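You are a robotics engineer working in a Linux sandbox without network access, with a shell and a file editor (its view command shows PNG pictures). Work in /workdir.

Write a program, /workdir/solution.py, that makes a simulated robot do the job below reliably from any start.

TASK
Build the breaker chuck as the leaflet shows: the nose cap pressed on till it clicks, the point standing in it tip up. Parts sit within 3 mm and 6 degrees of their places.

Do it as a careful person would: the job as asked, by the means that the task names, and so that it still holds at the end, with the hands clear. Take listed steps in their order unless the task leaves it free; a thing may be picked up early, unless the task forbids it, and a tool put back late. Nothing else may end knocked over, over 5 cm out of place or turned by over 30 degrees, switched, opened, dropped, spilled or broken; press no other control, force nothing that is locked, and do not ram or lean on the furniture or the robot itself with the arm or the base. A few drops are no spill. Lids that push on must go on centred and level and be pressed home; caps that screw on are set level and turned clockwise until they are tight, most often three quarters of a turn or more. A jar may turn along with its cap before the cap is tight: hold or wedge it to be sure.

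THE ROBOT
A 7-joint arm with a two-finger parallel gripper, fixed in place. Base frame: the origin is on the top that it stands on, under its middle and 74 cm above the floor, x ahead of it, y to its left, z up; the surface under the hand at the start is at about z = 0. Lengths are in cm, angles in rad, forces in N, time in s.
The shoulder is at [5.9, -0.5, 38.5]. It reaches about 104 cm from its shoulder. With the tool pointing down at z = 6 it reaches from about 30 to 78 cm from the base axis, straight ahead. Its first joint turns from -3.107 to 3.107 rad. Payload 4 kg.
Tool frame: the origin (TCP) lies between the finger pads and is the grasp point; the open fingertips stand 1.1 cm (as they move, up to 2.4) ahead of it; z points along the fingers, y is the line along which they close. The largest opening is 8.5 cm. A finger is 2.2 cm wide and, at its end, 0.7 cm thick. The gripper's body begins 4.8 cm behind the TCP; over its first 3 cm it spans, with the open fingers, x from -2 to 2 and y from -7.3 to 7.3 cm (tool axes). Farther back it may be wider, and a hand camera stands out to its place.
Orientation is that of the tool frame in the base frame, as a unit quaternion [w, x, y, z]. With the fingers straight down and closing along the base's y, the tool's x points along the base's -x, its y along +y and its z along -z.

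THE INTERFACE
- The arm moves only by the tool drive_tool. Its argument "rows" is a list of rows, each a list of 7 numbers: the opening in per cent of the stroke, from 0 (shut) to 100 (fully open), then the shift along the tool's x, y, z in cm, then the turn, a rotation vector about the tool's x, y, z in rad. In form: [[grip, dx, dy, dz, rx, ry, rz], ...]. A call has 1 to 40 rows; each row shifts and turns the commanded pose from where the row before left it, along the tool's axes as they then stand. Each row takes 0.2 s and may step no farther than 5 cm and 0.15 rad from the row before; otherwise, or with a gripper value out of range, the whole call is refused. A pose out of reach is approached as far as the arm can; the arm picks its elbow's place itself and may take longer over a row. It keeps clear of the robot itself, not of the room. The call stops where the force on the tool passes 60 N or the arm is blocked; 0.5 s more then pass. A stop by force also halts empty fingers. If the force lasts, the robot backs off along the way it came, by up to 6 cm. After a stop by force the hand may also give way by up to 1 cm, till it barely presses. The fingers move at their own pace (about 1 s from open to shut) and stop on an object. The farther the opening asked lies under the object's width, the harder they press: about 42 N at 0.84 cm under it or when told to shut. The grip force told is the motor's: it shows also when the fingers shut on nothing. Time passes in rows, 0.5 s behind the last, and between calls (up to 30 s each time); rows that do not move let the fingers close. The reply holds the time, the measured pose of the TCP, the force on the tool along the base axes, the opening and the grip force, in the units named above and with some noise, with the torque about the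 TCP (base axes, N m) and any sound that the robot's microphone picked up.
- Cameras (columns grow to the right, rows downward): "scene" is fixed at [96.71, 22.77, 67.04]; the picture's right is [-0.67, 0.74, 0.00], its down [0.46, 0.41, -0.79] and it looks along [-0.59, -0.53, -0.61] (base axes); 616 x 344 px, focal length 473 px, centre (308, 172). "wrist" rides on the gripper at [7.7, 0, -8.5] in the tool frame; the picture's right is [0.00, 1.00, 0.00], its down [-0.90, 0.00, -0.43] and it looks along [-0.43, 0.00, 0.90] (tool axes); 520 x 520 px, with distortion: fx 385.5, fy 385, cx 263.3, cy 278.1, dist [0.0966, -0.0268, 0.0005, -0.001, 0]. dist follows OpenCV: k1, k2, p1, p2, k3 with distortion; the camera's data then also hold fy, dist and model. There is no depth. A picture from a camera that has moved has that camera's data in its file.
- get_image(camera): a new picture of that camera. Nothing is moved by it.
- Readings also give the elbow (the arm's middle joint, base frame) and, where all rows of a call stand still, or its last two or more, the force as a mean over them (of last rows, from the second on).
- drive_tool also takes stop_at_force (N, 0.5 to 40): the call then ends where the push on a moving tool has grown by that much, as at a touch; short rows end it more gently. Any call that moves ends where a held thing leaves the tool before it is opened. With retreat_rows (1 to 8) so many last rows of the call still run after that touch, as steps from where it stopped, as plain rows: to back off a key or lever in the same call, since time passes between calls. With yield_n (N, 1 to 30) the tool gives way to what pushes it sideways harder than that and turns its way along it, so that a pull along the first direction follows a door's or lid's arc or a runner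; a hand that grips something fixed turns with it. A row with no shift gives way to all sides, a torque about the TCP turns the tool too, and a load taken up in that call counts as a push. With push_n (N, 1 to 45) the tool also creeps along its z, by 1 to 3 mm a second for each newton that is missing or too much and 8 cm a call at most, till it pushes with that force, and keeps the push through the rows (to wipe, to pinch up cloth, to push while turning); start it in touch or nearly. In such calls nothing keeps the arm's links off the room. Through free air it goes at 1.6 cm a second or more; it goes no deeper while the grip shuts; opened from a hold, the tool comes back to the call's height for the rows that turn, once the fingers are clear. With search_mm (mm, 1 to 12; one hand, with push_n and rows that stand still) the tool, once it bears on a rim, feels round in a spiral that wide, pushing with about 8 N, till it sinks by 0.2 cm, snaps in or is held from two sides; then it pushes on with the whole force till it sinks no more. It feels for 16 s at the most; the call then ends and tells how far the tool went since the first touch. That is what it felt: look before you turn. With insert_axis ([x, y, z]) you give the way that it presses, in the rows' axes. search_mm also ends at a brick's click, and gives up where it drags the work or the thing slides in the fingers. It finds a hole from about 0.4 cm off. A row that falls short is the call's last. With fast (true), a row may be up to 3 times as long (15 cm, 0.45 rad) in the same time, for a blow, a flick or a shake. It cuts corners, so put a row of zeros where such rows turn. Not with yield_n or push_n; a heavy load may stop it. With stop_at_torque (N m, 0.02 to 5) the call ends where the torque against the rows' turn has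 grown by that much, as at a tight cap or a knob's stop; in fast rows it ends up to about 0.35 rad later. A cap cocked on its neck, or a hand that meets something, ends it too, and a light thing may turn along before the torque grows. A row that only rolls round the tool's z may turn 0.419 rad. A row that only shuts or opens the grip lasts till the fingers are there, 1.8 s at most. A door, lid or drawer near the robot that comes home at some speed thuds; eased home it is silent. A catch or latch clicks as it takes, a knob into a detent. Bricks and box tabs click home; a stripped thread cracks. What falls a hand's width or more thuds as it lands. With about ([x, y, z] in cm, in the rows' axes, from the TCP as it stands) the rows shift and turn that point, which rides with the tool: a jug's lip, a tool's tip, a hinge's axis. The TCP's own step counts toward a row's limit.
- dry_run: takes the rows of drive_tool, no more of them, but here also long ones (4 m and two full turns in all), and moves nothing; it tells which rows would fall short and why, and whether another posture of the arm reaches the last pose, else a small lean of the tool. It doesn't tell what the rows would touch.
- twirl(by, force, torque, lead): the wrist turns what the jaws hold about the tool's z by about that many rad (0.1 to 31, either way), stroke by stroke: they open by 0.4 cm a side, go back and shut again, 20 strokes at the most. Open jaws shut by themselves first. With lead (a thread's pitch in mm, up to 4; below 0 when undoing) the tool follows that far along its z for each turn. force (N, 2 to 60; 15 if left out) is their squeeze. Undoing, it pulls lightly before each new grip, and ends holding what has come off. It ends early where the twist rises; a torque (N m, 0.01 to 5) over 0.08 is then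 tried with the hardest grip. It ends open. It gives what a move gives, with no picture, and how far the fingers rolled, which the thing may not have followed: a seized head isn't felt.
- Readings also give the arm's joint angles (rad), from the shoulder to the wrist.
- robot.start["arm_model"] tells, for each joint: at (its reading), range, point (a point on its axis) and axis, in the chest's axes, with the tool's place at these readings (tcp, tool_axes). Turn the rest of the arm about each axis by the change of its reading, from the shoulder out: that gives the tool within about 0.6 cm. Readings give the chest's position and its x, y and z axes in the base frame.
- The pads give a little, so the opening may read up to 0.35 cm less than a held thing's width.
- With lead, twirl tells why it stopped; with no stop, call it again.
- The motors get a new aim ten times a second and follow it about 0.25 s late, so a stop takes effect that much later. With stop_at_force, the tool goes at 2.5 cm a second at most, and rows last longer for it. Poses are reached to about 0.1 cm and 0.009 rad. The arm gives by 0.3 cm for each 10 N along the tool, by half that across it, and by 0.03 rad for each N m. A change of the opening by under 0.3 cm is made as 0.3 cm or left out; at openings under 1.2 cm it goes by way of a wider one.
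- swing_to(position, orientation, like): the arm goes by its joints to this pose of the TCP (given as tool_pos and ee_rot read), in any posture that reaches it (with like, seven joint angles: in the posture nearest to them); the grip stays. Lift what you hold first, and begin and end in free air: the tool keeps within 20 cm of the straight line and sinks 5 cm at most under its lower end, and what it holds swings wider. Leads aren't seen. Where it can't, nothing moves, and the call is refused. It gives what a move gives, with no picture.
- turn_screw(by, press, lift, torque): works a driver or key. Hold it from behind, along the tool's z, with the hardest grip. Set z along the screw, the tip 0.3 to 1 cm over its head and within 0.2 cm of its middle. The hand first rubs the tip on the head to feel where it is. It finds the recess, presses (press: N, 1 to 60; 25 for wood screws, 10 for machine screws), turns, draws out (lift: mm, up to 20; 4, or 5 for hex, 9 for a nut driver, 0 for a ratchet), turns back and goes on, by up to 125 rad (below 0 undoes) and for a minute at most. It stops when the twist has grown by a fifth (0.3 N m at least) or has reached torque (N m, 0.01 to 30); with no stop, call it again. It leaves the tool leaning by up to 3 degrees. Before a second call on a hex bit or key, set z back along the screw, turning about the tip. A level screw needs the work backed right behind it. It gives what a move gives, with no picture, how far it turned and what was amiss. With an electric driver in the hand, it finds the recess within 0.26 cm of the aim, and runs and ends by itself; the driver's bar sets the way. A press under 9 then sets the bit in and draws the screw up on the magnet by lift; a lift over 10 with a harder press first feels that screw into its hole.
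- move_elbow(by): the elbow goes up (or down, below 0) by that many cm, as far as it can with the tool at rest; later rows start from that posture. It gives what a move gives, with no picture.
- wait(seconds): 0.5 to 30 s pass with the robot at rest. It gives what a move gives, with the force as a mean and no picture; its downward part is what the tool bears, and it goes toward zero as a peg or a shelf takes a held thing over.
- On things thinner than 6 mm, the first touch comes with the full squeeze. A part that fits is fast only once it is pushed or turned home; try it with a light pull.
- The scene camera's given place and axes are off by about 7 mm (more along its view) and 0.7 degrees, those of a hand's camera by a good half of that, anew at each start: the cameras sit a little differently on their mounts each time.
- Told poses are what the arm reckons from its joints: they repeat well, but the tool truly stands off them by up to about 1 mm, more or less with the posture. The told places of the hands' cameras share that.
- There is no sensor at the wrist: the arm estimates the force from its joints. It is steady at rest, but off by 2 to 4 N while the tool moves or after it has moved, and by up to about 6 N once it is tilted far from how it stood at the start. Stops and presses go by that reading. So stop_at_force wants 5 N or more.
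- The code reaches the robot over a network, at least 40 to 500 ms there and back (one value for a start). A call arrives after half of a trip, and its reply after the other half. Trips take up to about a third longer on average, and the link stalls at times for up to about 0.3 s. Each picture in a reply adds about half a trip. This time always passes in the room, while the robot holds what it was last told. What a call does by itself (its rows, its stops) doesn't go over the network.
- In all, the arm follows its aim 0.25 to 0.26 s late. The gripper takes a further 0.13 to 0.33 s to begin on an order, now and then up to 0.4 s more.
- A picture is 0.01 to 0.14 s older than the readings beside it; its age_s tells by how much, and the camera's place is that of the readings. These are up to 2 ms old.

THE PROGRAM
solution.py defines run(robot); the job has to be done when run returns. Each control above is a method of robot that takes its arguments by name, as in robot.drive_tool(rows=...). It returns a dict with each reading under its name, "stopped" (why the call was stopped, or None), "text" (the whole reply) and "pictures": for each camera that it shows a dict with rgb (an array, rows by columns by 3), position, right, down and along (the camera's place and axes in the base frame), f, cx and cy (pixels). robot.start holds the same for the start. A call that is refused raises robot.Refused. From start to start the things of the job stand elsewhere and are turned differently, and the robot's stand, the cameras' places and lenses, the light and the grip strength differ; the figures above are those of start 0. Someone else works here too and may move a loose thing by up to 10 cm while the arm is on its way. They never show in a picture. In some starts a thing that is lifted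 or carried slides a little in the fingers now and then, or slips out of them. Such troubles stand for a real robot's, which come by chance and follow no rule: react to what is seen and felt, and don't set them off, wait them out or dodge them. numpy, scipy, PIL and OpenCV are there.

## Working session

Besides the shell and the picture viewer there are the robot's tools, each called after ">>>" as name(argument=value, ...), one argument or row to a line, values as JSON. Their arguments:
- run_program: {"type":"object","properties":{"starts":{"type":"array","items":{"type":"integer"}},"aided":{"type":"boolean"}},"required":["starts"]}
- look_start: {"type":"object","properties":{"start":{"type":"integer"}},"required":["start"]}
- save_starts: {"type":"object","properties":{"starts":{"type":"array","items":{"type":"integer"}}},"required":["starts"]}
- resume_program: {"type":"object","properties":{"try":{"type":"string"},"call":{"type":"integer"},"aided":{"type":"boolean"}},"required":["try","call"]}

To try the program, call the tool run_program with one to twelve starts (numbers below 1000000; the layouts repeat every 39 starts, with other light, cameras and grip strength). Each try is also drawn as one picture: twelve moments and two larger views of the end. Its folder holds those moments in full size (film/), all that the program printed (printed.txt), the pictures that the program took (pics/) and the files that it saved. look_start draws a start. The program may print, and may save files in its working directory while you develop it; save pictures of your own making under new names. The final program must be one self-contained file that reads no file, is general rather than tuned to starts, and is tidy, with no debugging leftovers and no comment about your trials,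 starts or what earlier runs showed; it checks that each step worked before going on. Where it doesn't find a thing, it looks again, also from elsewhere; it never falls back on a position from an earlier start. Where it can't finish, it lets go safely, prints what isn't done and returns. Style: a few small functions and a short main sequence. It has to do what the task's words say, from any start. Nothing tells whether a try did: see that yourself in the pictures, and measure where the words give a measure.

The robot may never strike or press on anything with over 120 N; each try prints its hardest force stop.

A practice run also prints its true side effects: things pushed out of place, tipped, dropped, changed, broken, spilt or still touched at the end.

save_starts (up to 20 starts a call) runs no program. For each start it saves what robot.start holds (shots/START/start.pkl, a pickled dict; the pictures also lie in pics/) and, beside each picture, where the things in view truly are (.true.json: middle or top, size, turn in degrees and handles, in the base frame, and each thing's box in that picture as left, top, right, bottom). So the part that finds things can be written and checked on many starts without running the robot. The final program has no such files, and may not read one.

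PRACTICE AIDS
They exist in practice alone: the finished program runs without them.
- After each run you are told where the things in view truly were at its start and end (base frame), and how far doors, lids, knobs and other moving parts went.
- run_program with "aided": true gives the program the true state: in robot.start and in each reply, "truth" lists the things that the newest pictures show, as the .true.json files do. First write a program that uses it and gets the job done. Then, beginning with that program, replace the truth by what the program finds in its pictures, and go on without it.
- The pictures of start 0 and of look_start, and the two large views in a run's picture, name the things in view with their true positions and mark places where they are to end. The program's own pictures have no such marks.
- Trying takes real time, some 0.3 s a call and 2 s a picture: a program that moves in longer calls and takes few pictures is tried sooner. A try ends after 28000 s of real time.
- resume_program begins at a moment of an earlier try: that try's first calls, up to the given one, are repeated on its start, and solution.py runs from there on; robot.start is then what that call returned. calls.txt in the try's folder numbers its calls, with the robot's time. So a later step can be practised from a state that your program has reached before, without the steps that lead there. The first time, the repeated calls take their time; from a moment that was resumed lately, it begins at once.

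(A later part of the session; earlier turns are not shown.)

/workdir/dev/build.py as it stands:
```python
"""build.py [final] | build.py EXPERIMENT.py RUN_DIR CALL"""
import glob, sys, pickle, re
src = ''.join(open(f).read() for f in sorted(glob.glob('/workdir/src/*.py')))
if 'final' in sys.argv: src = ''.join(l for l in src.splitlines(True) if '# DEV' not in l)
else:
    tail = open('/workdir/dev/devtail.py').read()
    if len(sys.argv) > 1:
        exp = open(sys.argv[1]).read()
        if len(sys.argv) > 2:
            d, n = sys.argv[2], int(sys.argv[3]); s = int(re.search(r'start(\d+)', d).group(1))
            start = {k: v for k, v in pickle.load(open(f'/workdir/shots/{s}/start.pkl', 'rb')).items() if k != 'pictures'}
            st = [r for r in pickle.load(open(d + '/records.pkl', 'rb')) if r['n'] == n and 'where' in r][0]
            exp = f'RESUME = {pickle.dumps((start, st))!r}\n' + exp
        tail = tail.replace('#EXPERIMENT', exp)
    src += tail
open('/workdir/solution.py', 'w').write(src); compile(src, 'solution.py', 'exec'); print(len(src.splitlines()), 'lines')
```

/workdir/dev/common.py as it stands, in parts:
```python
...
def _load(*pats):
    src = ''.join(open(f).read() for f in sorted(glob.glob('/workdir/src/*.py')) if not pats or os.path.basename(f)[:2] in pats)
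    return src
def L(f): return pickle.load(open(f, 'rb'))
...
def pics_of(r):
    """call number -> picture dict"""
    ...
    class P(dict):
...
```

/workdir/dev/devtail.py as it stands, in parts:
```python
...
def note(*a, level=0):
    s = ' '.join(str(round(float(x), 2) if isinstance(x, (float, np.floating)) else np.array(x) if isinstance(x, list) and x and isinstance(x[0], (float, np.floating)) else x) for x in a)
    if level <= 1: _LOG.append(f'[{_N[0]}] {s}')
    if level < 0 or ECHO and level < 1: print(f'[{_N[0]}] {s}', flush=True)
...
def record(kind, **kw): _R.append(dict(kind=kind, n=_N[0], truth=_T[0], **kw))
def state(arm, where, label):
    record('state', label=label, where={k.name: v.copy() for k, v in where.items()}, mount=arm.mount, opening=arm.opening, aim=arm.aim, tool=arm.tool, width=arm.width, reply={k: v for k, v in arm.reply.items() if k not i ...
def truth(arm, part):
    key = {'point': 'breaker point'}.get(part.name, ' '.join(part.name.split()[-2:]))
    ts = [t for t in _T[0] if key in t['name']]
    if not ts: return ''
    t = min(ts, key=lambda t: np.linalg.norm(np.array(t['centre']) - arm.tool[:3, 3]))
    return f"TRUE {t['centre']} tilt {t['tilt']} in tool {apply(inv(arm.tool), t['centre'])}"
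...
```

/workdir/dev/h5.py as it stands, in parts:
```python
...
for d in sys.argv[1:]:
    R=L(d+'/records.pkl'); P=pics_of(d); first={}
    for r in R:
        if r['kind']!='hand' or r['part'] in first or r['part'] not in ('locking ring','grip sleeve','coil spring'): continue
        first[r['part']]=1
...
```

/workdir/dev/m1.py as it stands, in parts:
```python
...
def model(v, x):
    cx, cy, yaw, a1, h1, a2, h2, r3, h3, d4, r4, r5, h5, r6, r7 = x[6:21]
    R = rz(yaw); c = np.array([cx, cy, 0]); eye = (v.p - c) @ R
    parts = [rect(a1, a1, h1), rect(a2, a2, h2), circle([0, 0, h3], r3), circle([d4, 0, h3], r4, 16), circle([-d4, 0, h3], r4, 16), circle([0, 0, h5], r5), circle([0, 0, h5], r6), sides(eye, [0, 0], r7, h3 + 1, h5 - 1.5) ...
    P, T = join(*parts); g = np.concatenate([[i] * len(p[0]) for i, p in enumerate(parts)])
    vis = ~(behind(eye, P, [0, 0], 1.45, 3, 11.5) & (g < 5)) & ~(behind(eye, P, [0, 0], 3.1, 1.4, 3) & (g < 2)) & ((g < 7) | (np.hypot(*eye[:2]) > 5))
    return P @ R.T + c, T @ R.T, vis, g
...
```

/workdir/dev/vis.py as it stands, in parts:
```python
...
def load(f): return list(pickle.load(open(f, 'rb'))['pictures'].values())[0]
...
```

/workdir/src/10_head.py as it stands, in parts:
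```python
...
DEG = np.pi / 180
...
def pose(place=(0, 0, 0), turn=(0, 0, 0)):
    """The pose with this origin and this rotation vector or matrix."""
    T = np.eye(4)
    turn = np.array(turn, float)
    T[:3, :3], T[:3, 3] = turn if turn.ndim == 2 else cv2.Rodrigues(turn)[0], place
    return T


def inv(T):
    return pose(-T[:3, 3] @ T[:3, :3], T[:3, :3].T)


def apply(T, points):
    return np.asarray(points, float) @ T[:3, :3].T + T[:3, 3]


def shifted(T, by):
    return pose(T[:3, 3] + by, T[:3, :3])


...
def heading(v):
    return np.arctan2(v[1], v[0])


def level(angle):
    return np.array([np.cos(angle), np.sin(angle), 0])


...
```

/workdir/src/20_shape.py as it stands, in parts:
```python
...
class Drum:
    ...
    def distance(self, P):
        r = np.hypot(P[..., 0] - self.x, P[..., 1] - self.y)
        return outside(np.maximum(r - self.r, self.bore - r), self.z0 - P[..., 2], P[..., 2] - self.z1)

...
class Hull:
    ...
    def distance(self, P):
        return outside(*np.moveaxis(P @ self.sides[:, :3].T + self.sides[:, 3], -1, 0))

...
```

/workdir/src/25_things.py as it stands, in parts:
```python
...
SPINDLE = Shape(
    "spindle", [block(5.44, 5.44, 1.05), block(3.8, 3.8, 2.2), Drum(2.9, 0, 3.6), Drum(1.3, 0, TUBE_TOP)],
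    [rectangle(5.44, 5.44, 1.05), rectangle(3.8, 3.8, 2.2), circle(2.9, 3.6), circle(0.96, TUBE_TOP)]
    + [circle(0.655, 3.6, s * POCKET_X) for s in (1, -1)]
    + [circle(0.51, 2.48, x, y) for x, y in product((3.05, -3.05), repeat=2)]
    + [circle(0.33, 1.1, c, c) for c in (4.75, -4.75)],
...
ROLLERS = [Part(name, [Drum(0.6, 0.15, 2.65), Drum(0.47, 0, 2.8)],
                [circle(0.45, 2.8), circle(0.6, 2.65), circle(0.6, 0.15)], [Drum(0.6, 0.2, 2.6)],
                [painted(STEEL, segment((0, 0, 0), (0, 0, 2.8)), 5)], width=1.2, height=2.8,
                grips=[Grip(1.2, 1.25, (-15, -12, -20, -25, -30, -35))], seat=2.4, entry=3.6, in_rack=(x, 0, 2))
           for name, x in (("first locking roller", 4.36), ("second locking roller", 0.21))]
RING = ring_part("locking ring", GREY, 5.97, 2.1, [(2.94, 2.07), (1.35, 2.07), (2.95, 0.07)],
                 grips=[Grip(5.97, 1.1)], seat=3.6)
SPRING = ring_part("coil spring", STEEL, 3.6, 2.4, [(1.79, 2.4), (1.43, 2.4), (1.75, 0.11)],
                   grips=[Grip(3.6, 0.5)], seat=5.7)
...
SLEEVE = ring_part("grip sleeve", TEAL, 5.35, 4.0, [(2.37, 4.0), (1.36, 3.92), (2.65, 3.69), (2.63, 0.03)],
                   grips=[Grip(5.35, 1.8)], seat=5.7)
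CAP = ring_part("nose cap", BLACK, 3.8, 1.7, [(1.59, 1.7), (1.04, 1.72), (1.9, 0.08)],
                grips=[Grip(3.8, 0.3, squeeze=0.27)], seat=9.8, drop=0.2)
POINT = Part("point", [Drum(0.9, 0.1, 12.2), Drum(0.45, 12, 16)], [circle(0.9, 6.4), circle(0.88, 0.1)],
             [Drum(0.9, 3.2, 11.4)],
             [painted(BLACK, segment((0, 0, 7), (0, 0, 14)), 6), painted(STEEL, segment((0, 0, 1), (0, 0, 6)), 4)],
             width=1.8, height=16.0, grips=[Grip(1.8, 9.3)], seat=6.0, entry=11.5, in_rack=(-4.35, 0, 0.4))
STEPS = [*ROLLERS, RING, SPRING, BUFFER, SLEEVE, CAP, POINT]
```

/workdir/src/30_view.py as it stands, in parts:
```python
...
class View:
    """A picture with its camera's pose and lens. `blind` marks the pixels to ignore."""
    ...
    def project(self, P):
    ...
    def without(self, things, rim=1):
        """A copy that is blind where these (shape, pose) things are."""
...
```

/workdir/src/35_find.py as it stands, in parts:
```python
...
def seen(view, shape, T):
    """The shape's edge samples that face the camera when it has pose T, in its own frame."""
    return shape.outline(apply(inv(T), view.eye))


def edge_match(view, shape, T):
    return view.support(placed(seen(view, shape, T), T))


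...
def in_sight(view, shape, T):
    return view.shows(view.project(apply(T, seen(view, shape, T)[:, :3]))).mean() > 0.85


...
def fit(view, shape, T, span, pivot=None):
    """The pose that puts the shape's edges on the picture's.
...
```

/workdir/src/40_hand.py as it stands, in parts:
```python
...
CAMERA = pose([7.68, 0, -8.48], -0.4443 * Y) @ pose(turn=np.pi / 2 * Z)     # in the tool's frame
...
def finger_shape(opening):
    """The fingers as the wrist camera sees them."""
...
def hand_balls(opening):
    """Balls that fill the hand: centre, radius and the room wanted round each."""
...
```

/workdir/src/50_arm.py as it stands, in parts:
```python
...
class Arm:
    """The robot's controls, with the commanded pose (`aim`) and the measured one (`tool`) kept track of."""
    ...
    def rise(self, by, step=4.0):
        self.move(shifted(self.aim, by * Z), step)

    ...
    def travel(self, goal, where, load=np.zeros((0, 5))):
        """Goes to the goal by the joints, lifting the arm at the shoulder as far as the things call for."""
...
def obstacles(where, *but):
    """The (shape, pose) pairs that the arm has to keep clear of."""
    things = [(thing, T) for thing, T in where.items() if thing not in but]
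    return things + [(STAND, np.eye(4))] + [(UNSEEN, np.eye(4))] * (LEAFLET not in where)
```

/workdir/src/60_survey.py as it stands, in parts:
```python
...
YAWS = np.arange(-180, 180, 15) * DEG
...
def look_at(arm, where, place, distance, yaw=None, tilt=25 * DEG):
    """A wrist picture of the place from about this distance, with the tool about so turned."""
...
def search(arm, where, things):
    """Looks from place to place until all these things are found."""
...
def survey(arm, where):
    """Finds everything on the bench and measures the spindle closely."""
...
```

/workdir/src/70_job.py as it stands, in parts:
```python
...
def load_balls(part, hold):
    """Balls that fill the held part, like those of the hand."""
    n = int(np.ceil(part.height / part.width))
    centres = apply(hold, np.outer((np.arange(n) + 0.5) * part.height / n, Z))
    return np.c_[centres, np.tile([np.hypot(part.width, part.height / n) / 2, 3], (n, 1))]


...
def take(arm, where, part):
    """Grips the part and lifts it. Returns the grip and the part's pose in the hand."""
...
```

View /workdir/view/a.png

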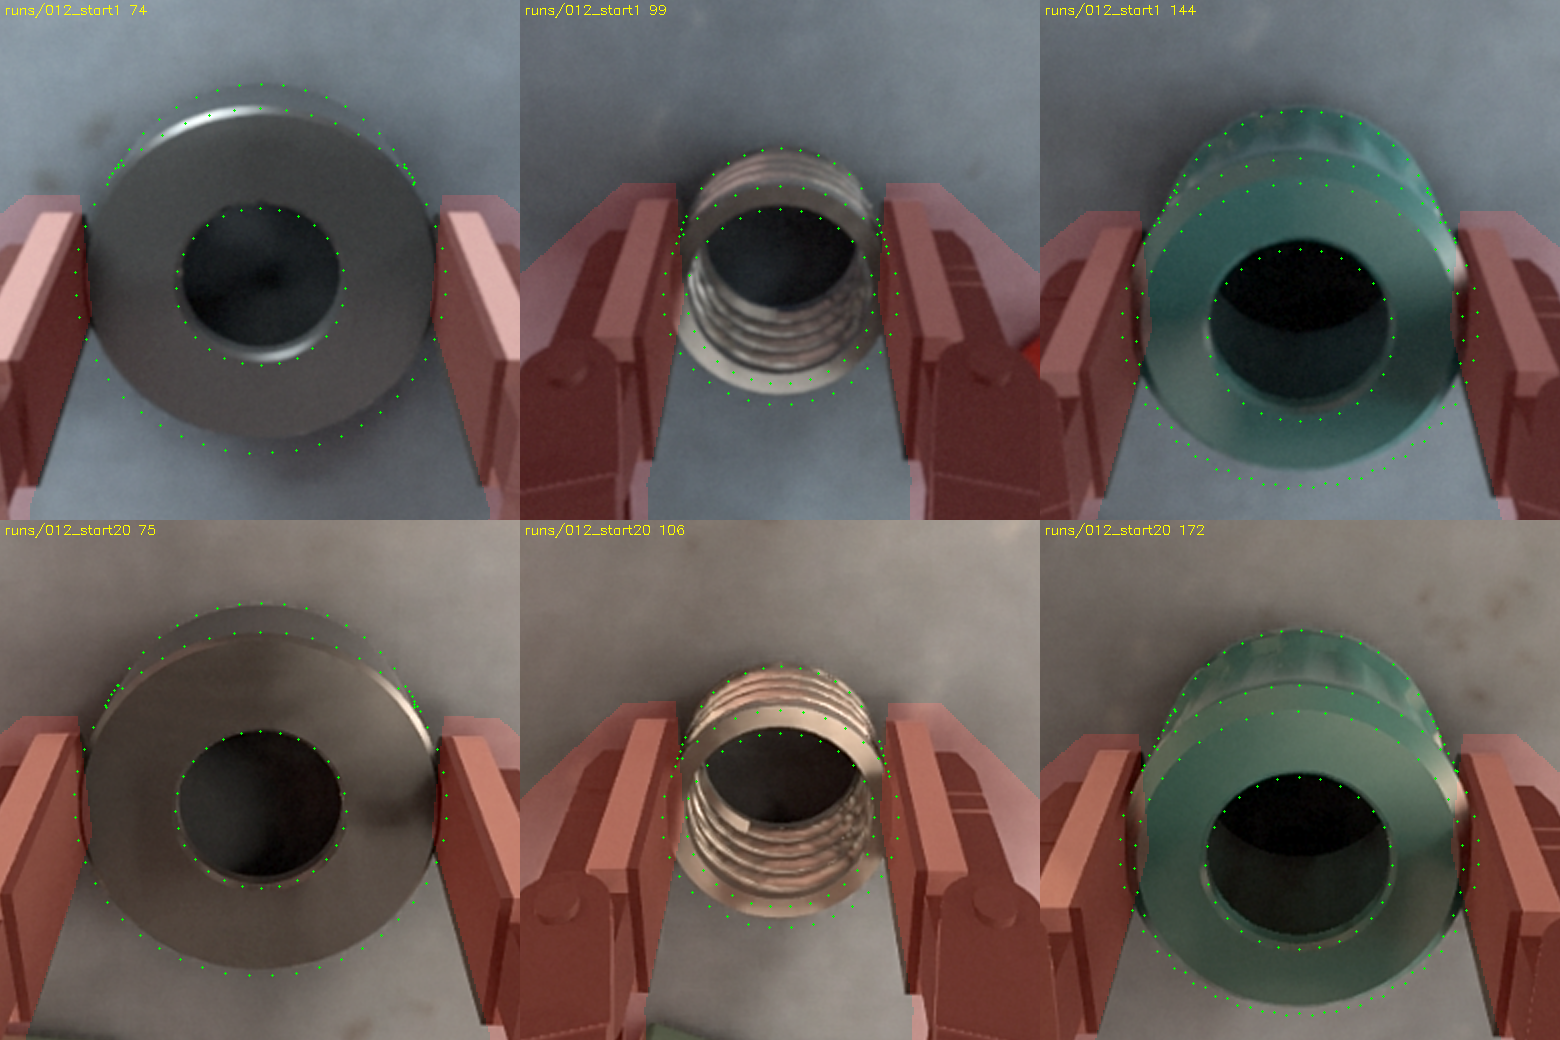

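```bash
cd /workdir && cat > dev/c1.py <<'EOF'
from common import *
import common
exec(common._load())
np.set_printoptions(precision=2,suppress=True,linewidth=200)
for d in sys.argv[1:]:
    R=L(d+'/records.pkl'); P=pics_of(d); first={}
    H=[r for r in R if r['kind']=='hand']; st=[r for r in R if r['kind']=='state'][0]
    e=np.median([r['tool'][:3,3]-(View(P[r['n']]).camera@inv(CAMERA))[:3,3] for r in H],0)
    S=st['where']['spindle']; items=[]
    for n in P.calls:
        if n>st['n'] or 'dist' not in P[n]: continue
        v=View(P[n]); tool=shifted(v.camera@inv(CAMERA),e); v.camera=tool@st['mount']; v=v.without([(finger_shape(8.5),tool)])
        if in_sight(v,SPINDLE,S) and edge_match(v,SPINDLE,fit(v,SPINDLE,S,[.5,.5,.5,0,0,0]))>.5: items.append((v,tool,SPINDLE,None))
    ns=len(items)
    for r in H:
        if r['part'] in first or r['part'] not in ('locking ring','grip sleeve','coil spring'): continue
        part=[p for p in STEPS if p.name==r['part']][0]
        v=View(P[r['n']]); v.camera=r['tool']@r['mount']; v=v.without([(finger_shape(r['width']), r['tool'])])
        F=fit(v,part,r['tool']@r['hold'],[.5,.2,.8,0,0,0])
        if edge_match(v,part,F)>.5: first[r['part']]=1; items.append((v,r['tool'],part,r['tool']@r['hold'],F))
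    # marks from free fits
    marks=[]
    for it in items:
        v,tool,sh=it[:3]
        F=fit(v,sh,S,[.6,.6,.6,.01,.01,.01]) if it[3] is None else it[4]
        M=seen(v,sh,F)[::3,:3]; marks.append((M,v.project(apply(F,M))))
    f0=items[0][0].focal.copy()
    for use,ff in ((ns,0),(ns,1),(len(items),0),(len(items),1)):
        def res(x):
            out=[]
            for it,(M,uv) in list(zip(items,marks))[:use]:
                v=it[0]; v.camera=it[1]@CAMERA@pose(x[:3],x[3:6]); v.focal=f0*(1+ff*x[9])
                T=pose([x[6],x[7],0],x[8]*Z) if it[3] is None else it[3]
                out.append((v.project(apply(T,M))-uv).ravel()/np.sqrt(len(M)))
            return out
        x=least_squares(lambda x:np.r_[np.concatenate(res(x)),x[:3]/.4*.3,x[3:6]/.008*.3,x[9]],np.r_[np.zeros(6),S[:2,3],heading(S[:3,0]),0],x_scale='jac').x
        print(d[5:],use,ff,x[:3],x[3:6]/DEG,x[6:8],'f %.1f%%'%(100*x[9]),np.array([np.linalg.norm(r) for r in res(x)]))
EOF
python dev/c1.py runs/012_start{1,20,7,0,5,6}
```

```text
012_start1 5 0 [ 0.16  0.27 -0.43] [ 0.25 -0.09  0.21] [44.47 29.54] f 0.0% [0.2  0.76 0.95 0.36 0.92]
012_start1 5 1 [ 0.16  0.27 -0.2 ] [ 0.27 -0.09  0.2 ] [44.47 29.54] f -0.9% [0.34 0.7  0.97 0.37 0.89]
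012_start1 8 0 [ 0.13  0.35 -0.74] [ 0.38 -0.03  0.1 ] [44.47 29.54] f 0.0% [0.5  0.69 1.69 1.46 0.5  0.91 0.97 0.99]
012_start1 8 1 [ 0.14  0.34 -1.08] [ 0.36 -0.04  0.1 ] [44.47 29.54] f 2.2% [0.52 0.83 1.18 1.02 0.78 0.69 0.95 0.89]
012_start20 5 0 [ 0.12 -0.24 -0.3 ] [-0.01 -0.09 -0.11] [59.46 24.66] f 0.0% [0.17 0.37 0.45 0.63 0.81]
012_start20 5 1 [ 0.12 -0.23 -0.17] [-0.  -0.1 -0.1] [59.46 24.66] f -0.5% [0.22 0.35 0.47 0.62 0.8 ]
012_start20 8 0 [ 0.15 -0.18 -0.51] [ 0.08 -0.15 -0.06] [59.46 24.66] f 0.0% [0.34 0.38 0.95 1.32 0.33 1.08 1.42 0.28]
012_start20 8 1 [ 0.15 -0.19 -0.73] [ 0.06 -0.14 -0.07] [59.46 24.66] f 1.5% [0.39 0.32 0.56 1.02 0.66 0.94 1.42 0.41]
012_start7 9 0 [ 0.04  0.03 -0.09] [0.16 0.04 0.06] [42.46 28.91] f 0.0% [0.22 0.19 1.07 1.08 0.87 0.51 0.29 2.18 1.29]
012_start7 9 1 [0.04 0.03 0.74] [0.17 0.04 0.05] [42.46 28.92] f -2.1% [0.27 0.28 0.51 0.49 0.36 0.29 0.81 0.64 0.54]
012_start7 12 0 [-0.02 -0.04 -0.01] [0.07 0.1  0.06] [42.45 28.92] f 0.0% [0.26 0.15 1.3  1.38 1.63 0.53 0.94 1.94 1.14 0.6  1.99 1.01]
012_start7 12 1 [-0.02 -0.01  0.22] [0.11 0.11 0.06] [42.46 28.92] f -1.0% [0.28 0.2  0.58 0.49 0.58 0.53 0.72 1.76 1.17 1.11 1.87 0.99]
012_start0 5 0 [ 0.29 -0.2  -0.1 ] [0.35 0.17 0.06] [ 50.42 -19.55] f 0.0% [0.18 0.4  0.5  0.3  0.32]
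012_start0 5 1 [ 0.29 -0.2  -0.04] [0.35 0.17 0.06] [ 50.42 -19.55] f -0.2% [0.19 0.39 0.49 0.3  0.33]
012_start0 8 0 [ 0.28 -0.13 -0.23] [0.47 0.19 0.03] [ 50.42 -19.55] f 0.0% [0.44 0.45 0.41 0.8  0.72 1.02 0.13 0.66]
012_start0 8 1 [ 0.28 -0.14 -0.36] [0.46 0.18 0.03] [ 50.42 -19.55] f 0.9% [0.46 0.39 0.48 0.61 0.52 1.03 0.18 0.69]
012_start5 5 0 [-0.09  0.41  0.62] [ 0.07  0.34 -0.17] [59.49 29.62] f 0.0% [0.24 0.59 0.8  0.6  0.48]
012_start5 5 1 [-0.09  0.41  0.58] [ 0.07  0.35 -0.17] [59.49 29.62] f 0.2% [0.26 0.6  0.8  0.6  0.49]
012_start5 8 0 [-0.05  0.38  0.54] [ 0.01  0.27 -0.06] [59.49 29.61] f 0.0% [0.46 0.56 0.99 0.58 0.53 0.87 0.24 0.56]
012_start5 8 1 [-0.05  0.38  0.47] [ 0.02  0.27 -0.06] [59.49 29.61] f 0.5% [0.5  0.58 0.84 0.63 0.55 0.82 0.18 0.67]
012_start6 5 0 [-0.17  0.45  0.35] [ 0.21  0.47 -0.07] [ 50.46 -19.56] f 0.0% [0.46 0.42 0.53 0.56 0.37]
012_start6 5 1 [-0.17  0.44 -0.03] [ 0.19  0.46 -0.05] [ 50.46 -19.56] f 1.6% [0.29 0.31 0.55 0.53 0.38]
012_start6 8 0 [-0.11  0.48  0.19] [0.25 0.36 0.08] [ 50.45 -19.56] f 0.0% [0.81 0.68 0.51 0.62 0.82 0.77 0.71 1.04]
012_start6 8 1 [-0.11  0.47 -0.01] [0.24 0.35 0.08] [ 50.45 -19.56] f 1.5% [0.64 0.36 0.48 0.45 0.58 0.73 0.71 1.09]
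```

```bash
cd /workdir && cat > dev/slides.py <<'EOF'
import re,sys,glob,numpy as np
for d in sys.argv[1:]:
    ref=None
    for l in open(d+'/log.txt'):
        if 'gripped' in l: ref=None; seq=[]
        if '] plan' in l: name=l.split('plan')[1].split('[')[0]
        m=re.search(r'(in hand|at release).*tilt (\d+) in tool \[(.*?)\]',l)
        if m:
            p=np.array(m.group(3).split(),float)
            if ref is None: ref=p
            if 0.22<np.linalg.norm(p-ref)<3 or int(m.group(2))>4: print(d[5:],l.split()[0],name,m.group(1),(p-ref).round(2),'tilt',m.group(2))
EOF
python dev/slides.py runs/012_*
```

```text
012_start16 [73]  locking ring  in hand [0. 0. 0.] tilt 7
012_start20 [88]  locking ring  in hand [-0.22  0.05  0.04] tilt 13
012_start20 [90]  locking ring  in hand [-0.21 -0.07  0.  ] tilt 3
012_start20 [94]  locking ring  at release [-0.22 -0.02  0.06] tilt 2
012_start6 [219]  point  in hand [ 0.01 -0.05  0.22] tilt 0
012_start6 [221]  point  in hand [ 0.   -0.02  0.22] tilt 0
012_start6 [224]  point  at release [0.   0.05 0.26] tilt 1
```

View /workdir/runs/012_start3/film.png

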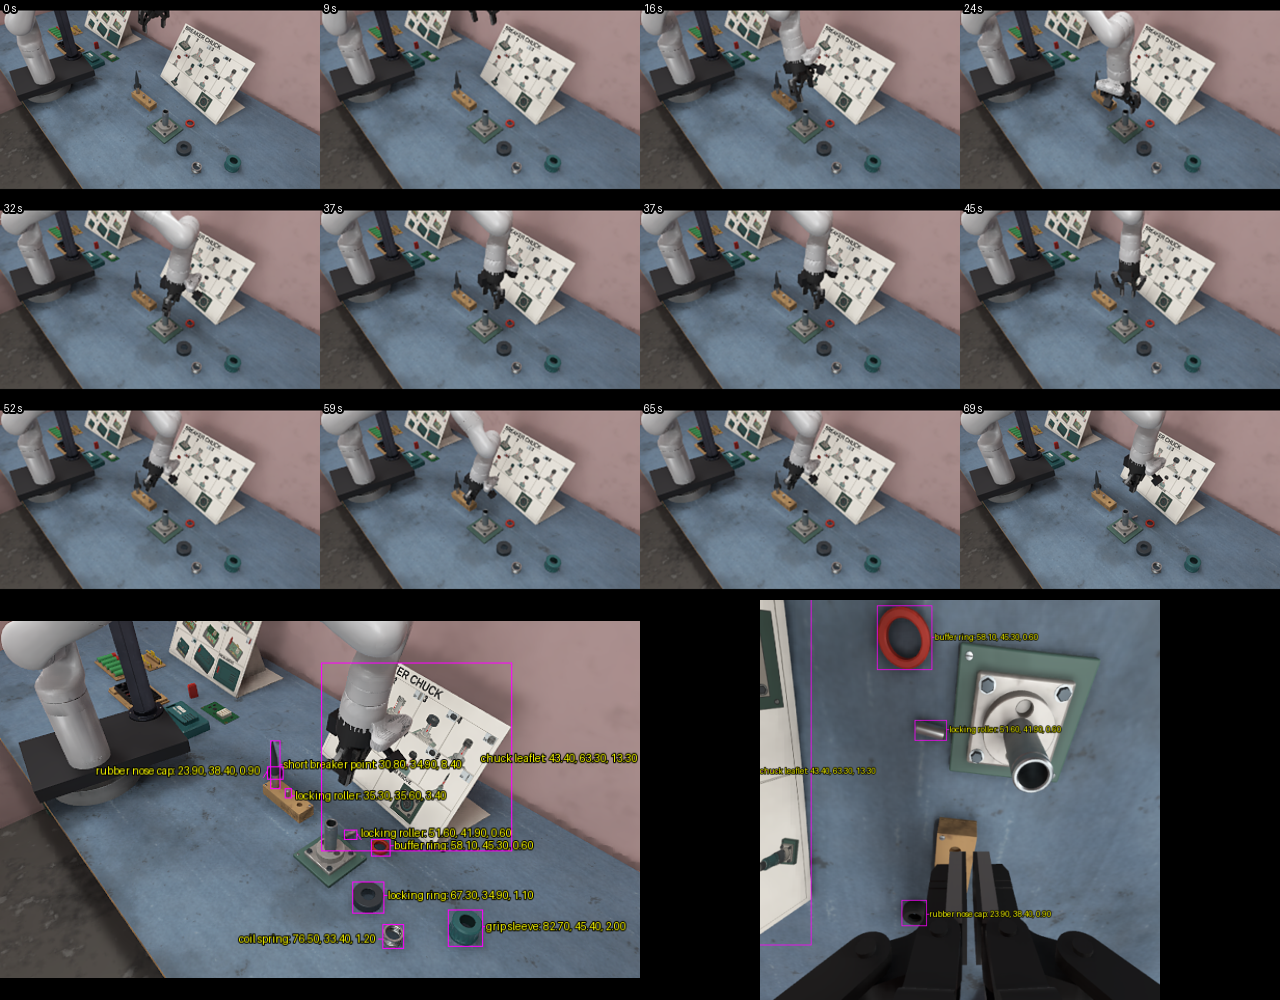

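```bash
cd /workdir && python - <<'EOF'
import pickle
R=pickle.load(open('runs/012_start4/records.pkl','rb'))
for t in R[-1]['truth']:
    if 'roller' in t['name']: print(t)
print(R[-1]['reply']['text'])
EOF
cat > dev/x2.py <<'EOF'
def run(robot):
    arm, where = Arm(robot), {}
    survey(arm, where); state(arm, where, 'surveyed')
    rng = np.random.default_rng(int(abs(robot.start['tool_pos'][0]) * 1000 + robot.start['pictures']['wrist']['rgb'].mean() * 100))
    spots = []
    for part in [*ROLLERS, POINT, RING, SLEEVE, CAP, SPRING]:
        try:
            flip = part in (RING, SLEEVE, CAP, SPRING)
            if flip: part.grips = [replace(part.grips[0], tilts=(60, 52))]
            grip, hold = take(arm, where, part)
            S = np.array([arm.model.foot + r * level(a * DEG) for r in (42, 48, 54, 60, 66) for a in range(-90, 91, 5)])
            room = np.min([shape.distance(apply(inv(T), S + Z)) for shape, T in obstacles(where, part)] + [np.linalg.norm(S - s, axis=1) - 4 for s in spots], 0)
            far = np.linalg.norm(S - where[SPINDLE][:3, 3], axis=1)
            p = S[np.argmin(far + 8 * np.maximum(9 - room, 0) + 6 * rng.random(len(S)))]; spots.append(p)
            ang = (100 if part is SPRING else 150) * DEG if flip else 30 * DEG
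            places = np.array([pose(p + h * Z, a * Z) @ pose(turn=ang * Y) for a in YAWS for h in (5, 8, 11)])
            cost = arm.model.cost(places @ inv(hold), [0, 4], hand_balls(grip.width + 2), obstacles(where)) + places[:, 2, 3]
            if not np.isfinite(cost.min()):
                places = np.array([pose(p + h * Z, a * Z) @ pose(turn=125 * DEG * Y) for a in YAWS for h in (5, 8, 11)])
                cost = arm.model.cost(places @ inv(hold), [0, 4], hand_balls(grip.width + 2), obstacles(where)) + places[:, 2, 3]
            arm.travel(places[cost.argmin()] @ inv(hold), where, load_balls(part, hold))
            arm.grip(8.5); arm.rise(6)
            for d, yaw, tilt in ((32, None, 25), (17, None, 30), (17, 2, 10)):
                view = look_at(arm, where, p, d, yaw, tilt * DEG)
                record('fallen', part=part.name, where={k.name: v for k, v in where.items()}, tool=arm.tool, mount=arm.mount, width=arm.width)
            note(part.name, truth(arm, part), level=-1)
        except Setback as why:
            note('SETBACK', why, level=-1); arm.grip(8.5); arm.rise(6)
    for p in spots[:4]:
        with suppress(Setback):
            look_at(arm, where, p, 45); record('fallen', part='all', where={k.name: v for k, v in where.items()}, tool=arm.tool, mount=arm.mount, width=arm.width)
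EOF
python dev/build.py dev/x2.py
```

```text
{'name': 'locking roller', 'centre': [39.7, 0.7, 0.6], 'size': [1.2, 1.2, 2.8], 'yaw': 57.0, 'tilt': 90, 'foot_top_z': [-0.2, 1.5]}
{'name': 'locking roller', 'centre': [50.5, -8.2, 3.8], 'size': [1.2, 1.2, 2.8], 'yaw': -51.0, 'tilt': 0, 'foot_top_z': [2.4, 5.2]}
t: 108.4
tool_pos: [38.79, 1.34, 14.22]
ee_rot: [0.019, 0.985, 0.158, -0.07]
ft_force: [-0.3, 0.4, -0.9]
ft_torque: [0.09, -0.05, -0.02]
grip_width: 0.11
grip_force: 0.1
joint angles: [0.106, 0.595, 0.033, 2.107, 0.056, 0.578, 0.19]
elbow: [29.61, 2.0, 73.3]
chest position: [0.01, -0.01, 38.47]
chest axes: [[1.0, 0.0, 0.0], [0.0, 1.0, 0.0], [0.0, 0.0, 1.0]]
heard: thud
stopped: the held thing left the tool; the commanded pose is now the measured one
1166 lines
```

>>> run_program(
  starts=[0,1,6,12,20],
  aided=true,
)

```text
start 0: the program ran to its end; ended at 410 s after 202 calls; force stops 0; side effects: ch spring on the floor; picture: runs/013_start0/film.png
truly, at the start (base frame, cm): locking roller middle [69.7, -20.6, 3.4], turned -171.0 degrees; locking roller middle [65.5, -21.3, 3.4], turned -171.0 degrees; locking ring middle [48.7, -32.3, 1.1], turned -19.0 degrees; coil spring middle [18.8, -28.6, 1.2], turned -153.0 degrees; buffer ring middle [28.8, -37.9, 0.6], turned -36.0 degrees; grip sleeve middle [27.1, -14.5, 2.0], turned -75.0 degrees; short breaker point middle [74.2, -19.9, 8.4], turned -171.0 degrees; rubber nose cap middle [29.3, -28.2, 0.9], turned -6.0 degrees; chuck leaflet middle [55.5, -51.1, 13.3], turned -171.0 degrees
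truly, at the end (base frame, cm): locking roller middle [65.3, -7.3, 0.6], turned 4.0 degrees; locking roller middle [56.8, -0.5, 0.6], turned -151.0 degrees; locking ring middle [48.8, -32.3, 1.1], turned -20.0 degrees; buffer ring middle [28.8, -37.9, 0.6], turned -36.0 degrees; short breaker point middle [57.2, 9.9, 0.9], turned -76.0 degrees; rubber nose cap middle [52.5, -32.1, 2.0], turned 98.0 degrees; chuck leaflet middle [55.5, -51.1, 13.3], turned -171.0 degrees
[41] first locking roller TRUE [56.8, -0.5, 0.6] tilt 90 in tool [3.27 3.84 6.51]
[68] second locking roller TRUE [65.3, -7.3, 0.6] tilt 90 in tool [3.41 1.   6.54]
[91] point TRUE [57.2, 9.8, 0.9] tilt 90 in tool [-2.23  9.77  5.7 ]
[108] SETBACK there is no free way
[135] grip sleeve TRUE [74.3, 4.2, 2.0] tilt 180 in tool [-2.6   7.99  4.68]
[164] nose cap TRUE [52.5, -32.1, 2.0] tilt 53 in tool [-0.   -5.85  4.83]
[193] coil spring TRUE [18.4, -27.6, -72.8] tilt 180 in tool [-46.52 -35.68  75.9 ]
calls 202 cpu 21

start 1: the program ran to its end; ended at 380 s after 188 calls; force stops 0; side effects: none; picture: runs/013_start1/film.png
truly, at the start (base frame, cm): locking roller middle [25.3, 30.6, 3.4], turned 9.0 degrees; locking roller middle [29.5, 31.3, 3.4], turned 9.0 degrees; locking ring middle [36.6, 13.0, 1.1], turned -38.0 degrees; coil spring middle [69.7, 33.9, 1.2], turned -152.0 degrees; buffer ring middle [69.7, 26.7, 0.6], turned 113.0 degrees; grip sleeve middle [58.0, 32.4, 2.0], turned -114.0 degrees; short breaker point middle [20.8, 29.9, 8.4], turned 9.0 degrees; rubber nose cap middle [27.0, 37.7, 0.9], turned 9.0 degrees; chuck leaflet middle [34.6, 57.3, 13.3], turned 14.0 degrees
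truly, at the end (base frame, cm): locking roller middle [49.1, 4.6, 0.6], turned 24.0 degrees; locking roller middle [58.4, 16.7, 0.6], turned -157.0 degrees; locking ring middle [35.3, 41.3, 1.1], turned 16.0 degrees; coil spring middle [72.3, 11.0, 1.8], turned 3.0 degrees; buffer ring middle [69.7, 26.7, 0.6], turned 113.0 degrees; grip sleeve middle [58.2, 25.7, 2.0], turned -82.0 degrees; short breaker point middle [63.8, 35.3, 0.9], turned 46.0 degrees; rubber nose cap middle [45.0, -1.1, 1.9], turned 0.0 degrees; chuck leaflet middle [34.6, 57.3, 13.3], turned 14.0 degrees
[30] SETBACK the arm was stopped on its way
[54] second locking roller TRUE [49.1, 4.6, 0.6] tilt 90 in tool [-2.72  0.15  5.95]
[77] point TRUE [63.8, 35.3, 0.9] tilt 90 in tool [-8.32  5.1   5.15]
[103] locking ring TRUE [35.3, 41.3, 1.1] tilt 180 in tool [ 1.81 -5.27  5.86]
[127] grip sleeve TRUE [58.2, 25.7, 2.0] tilt 180 in tool [-3.68 -0.84  4.5 ]
[154] nose cap TRUE [45.0, -1.1, 1.9] tilt 90 in tool [ -1.25 -15.77   4.85]
[179] coil spring TRUE [72.3, 11.0, 1.8] tilt 90 in tool [-0.27  1.12  5.02]
calls 188 cpu 21

start 6: the program ran to its end; ended at 369 s after 168 calls; force stops 0; side effects: none; picture: runs/013_start6/film.png
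truly, at the start (base frame, cm): locking roller middle [69.7, -20.6, 3.4], turned -171.0 degrees; locking roller middle [65.5, -21.3, 3.4], turned -171.0 degrees; locking ring middle [43.3, -32.0, 1.1], turned -4.0 degrees; coil spring middle [45.8, -9.6, 1.2], turned 141.0 degrees; buffer ring middle [22.5, -41.0, 0.6], turned -57.0 degrees; grip sleeve middle [25.0, -24.7, 2.0], turned -76.0 degrees; short breaker point middle [74.2, -19.9, 8.4], turned -171.0 degrees; rubber nose cap middle [86.5, -11.9, 0.9], turned 5.0 degrees
truly, at the end (base frame, cm): locking roller middle [49.2, 6.8, 0.6], turned -21.0 degrees; locking roller middle [61.5, -10.7, 0.6], turned -142.0 degrees; locking ring middle [-6.7, -20.0, 3.0], turned -154.0 degrees; coil spring middle [45.5, -8.6, 1.2], turned -56.0 degrees; buffer ring middle [22.5, -41.0, 0.6], turned -57.0 degrees; grip sleeve middle [25.0, -24.7, 2.0], turned -76.0 degrees; short breaker point middle [51.0, -30.9, 0.9], turned -59.0 degrees; rubber nose cap middle [67.7, -6.7, 0.9], turned -102.0 degrees; chuck leaflet middle [53.0, -51.0, 13.3], turned -173.0 degrees
[29] SETBACK the arm was stopped on its way
[55] second locking roller TRUE [49.2, 6.8, 0.6] tilt 90 in tool [2.41 2.73 6.46]
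[79] point TRUE [51.0, -31.1, 0.9] tilt 90 in tool [  5.45 -11.23   6.36]
[94] SETBACK the arm can't swing there
[102] SETBACK there is no free way
[131] nose cap TRUE [67.7, -6.7, 0.9] tilt 0 in tool [-4.87 -5.89  5.45]
[158] coil spring TRUE [45.5, -8.6, 1.2] tilt 0 in tool [ 0.24 -2.3   5.63]
calls 167 cpu 19

start 12: the program ran to its end; ended at 461 s after 196 calls; force stops 0; side effects: none; picture: runs/013_start12/film.png
truly, at the start (base frame, cm): locking roller middle [34.5, 26.3, 3.4], turned 9.0 degrees; locking ring middle [61.4, 18.4, 1.1], turned -89.0 degrees; coil spring middle [40.3, 17.3, 1.2], turned 178.0 degrees; buffer ring middle [44.6, 36.2, 0.6], turned -87.0 degrees; grip sleeve middle [73.7, 13.3, 2.0], turned -152.0 degrees; short breaker point middle [25.8, 24.9, 8.4], turned 9.0 degrees; rubber nose cap middle [61.2, 30.5, 0.9], turned -171.0 degrees
truly, at the end (base frame, cm): locking roller middle [61.3, 1.8, 0.6], turned -143.0 degrees; locking roller middle [46.4, 8.2, 0.6], turned 55.0 degrees; locking ring middle [70.5, -5.0, 1.1], turned -144.0 degrees; coil spring middle [24.7, 35.9, 1.2], turned 60.0 degrees; buffer ring middle [44.6, 36.2, 0.6], turned -87.0 degrees; grip sleeve middle [75.0, 19.1, 2.0], turned -54.0 degrees; short breaker point middle [57.1, -9.9, 0.9], turned -105.0 degrees; rubber nose cap middle [63.9, 30.4, 0.9], turned 46.0 degrees
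[39] first locking roller TRUE [46.4, 8.2, 0.6] tilt 90 in tool [ 1.67 -0.35  6.37]
[62] second locking roller TRUE [61.3, 1.8, 0.6] tilt 90 in tool [-2.8   0.7   6.03]
[84] point TRUE [57.1, -9.9, 0.9] tilt 90 in tool [-6.64  7.16  5.43]
[109] locking ring TRUE [70.5, -5.0, 1.1] tilt 180 in tool [-3.96 -2.76  5.42]
[138] grip sleeve TRUE [75.0, 19.1, 2.0] tilt 180 in tool [1.14 5.6  4.93]
[161] nose cap TRUE [63.9, 30.4, 0.9] tilt 180 in tool [-2.2   0.05  5.73]
[188] coil spring TRUE [24.7, 35.9, 1.2] tilt 0 in tool [ 1.22 -2.2   5.7 ]
calls 196 cpu 22

start 20: the program ran to its end; ended at 388 s after 175 calls; force stops 0; side effects: none; picture: runs/013_start20/film.png
truly, at the start (base frame, cm): locking roller middle [40.3, 25.6, 3.4], turned 9.0 degrees; locking roller middle [44.5, 26.3, 3.4], turned 9.0 degrees; locking ring middle [72.5, 18.9, 1.1], turned 18.0 degrees; coil spring middle [70.3, 31.5, 1.2], turned -172.0 degrees; buffer ring middle [78.3, 35.9, 0.6], turned 70.0 degrees; grip sleeve middle [61.6, 39.0, 2.0], turned 89.0 degrees; short breaker point middle [35.8, 24.9, 8.4], turned 9.0 degrees; rubber nose cap middle [48.8, 36.5, 0.9], turned 13.0 degrees
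truly, at the end (base frame, cm): locking roller middle [67.5, 8.8, 0.6], turned -106.0 degrees; locking roller middle [54.7, 7.7, 0.6], turned -133.0 degrees; locking ring middle [58.6, -9.3, 1.1], turned 88.0 degrees; coil spring middle [69.6, 31.6, 1.2], turned 171.0 degrees; buffer ring middle [78.3, 35.9, 0.6], turned 70.0 degrees; grip sleeve middle [62.8, 39.1, 2.0], turned -154.0 degrees; short breaker point middle [71.8, -10.2, 0.9], turned -1.0 degrees; rubber nose cap middle [36.5, 40.7, 0.9], turned 168.0 degrees
[28] SETBACK the arm was stopped on its way
[51] second locking roller TRUE [67.5, 8.8, 0.6] tilt 90 in tool [-1.72  1.93  6.05]
[74] point TRUE [71.8, -10.2, 0.9] tilt 90 in tool [-9.32 -2.83  5.11]
[99] locking ring TRUE [58.6, -9.3, 1.1] tilt 180 in tool [-3.69 -2.3   5.38]
[125] grip sleeve TRUE [59.2, 37.8, 2.0] tilt 180 in tool [ 0.76 -0.82  4.92]
[151] nose cap TRUE [36.5, 40.7, 0.9] tilt 0 in tool [ 4.88 -6.74  6.3 ]
[164] SETBACK the coil spring isn't in the hand
calls 175 cpu 20
```

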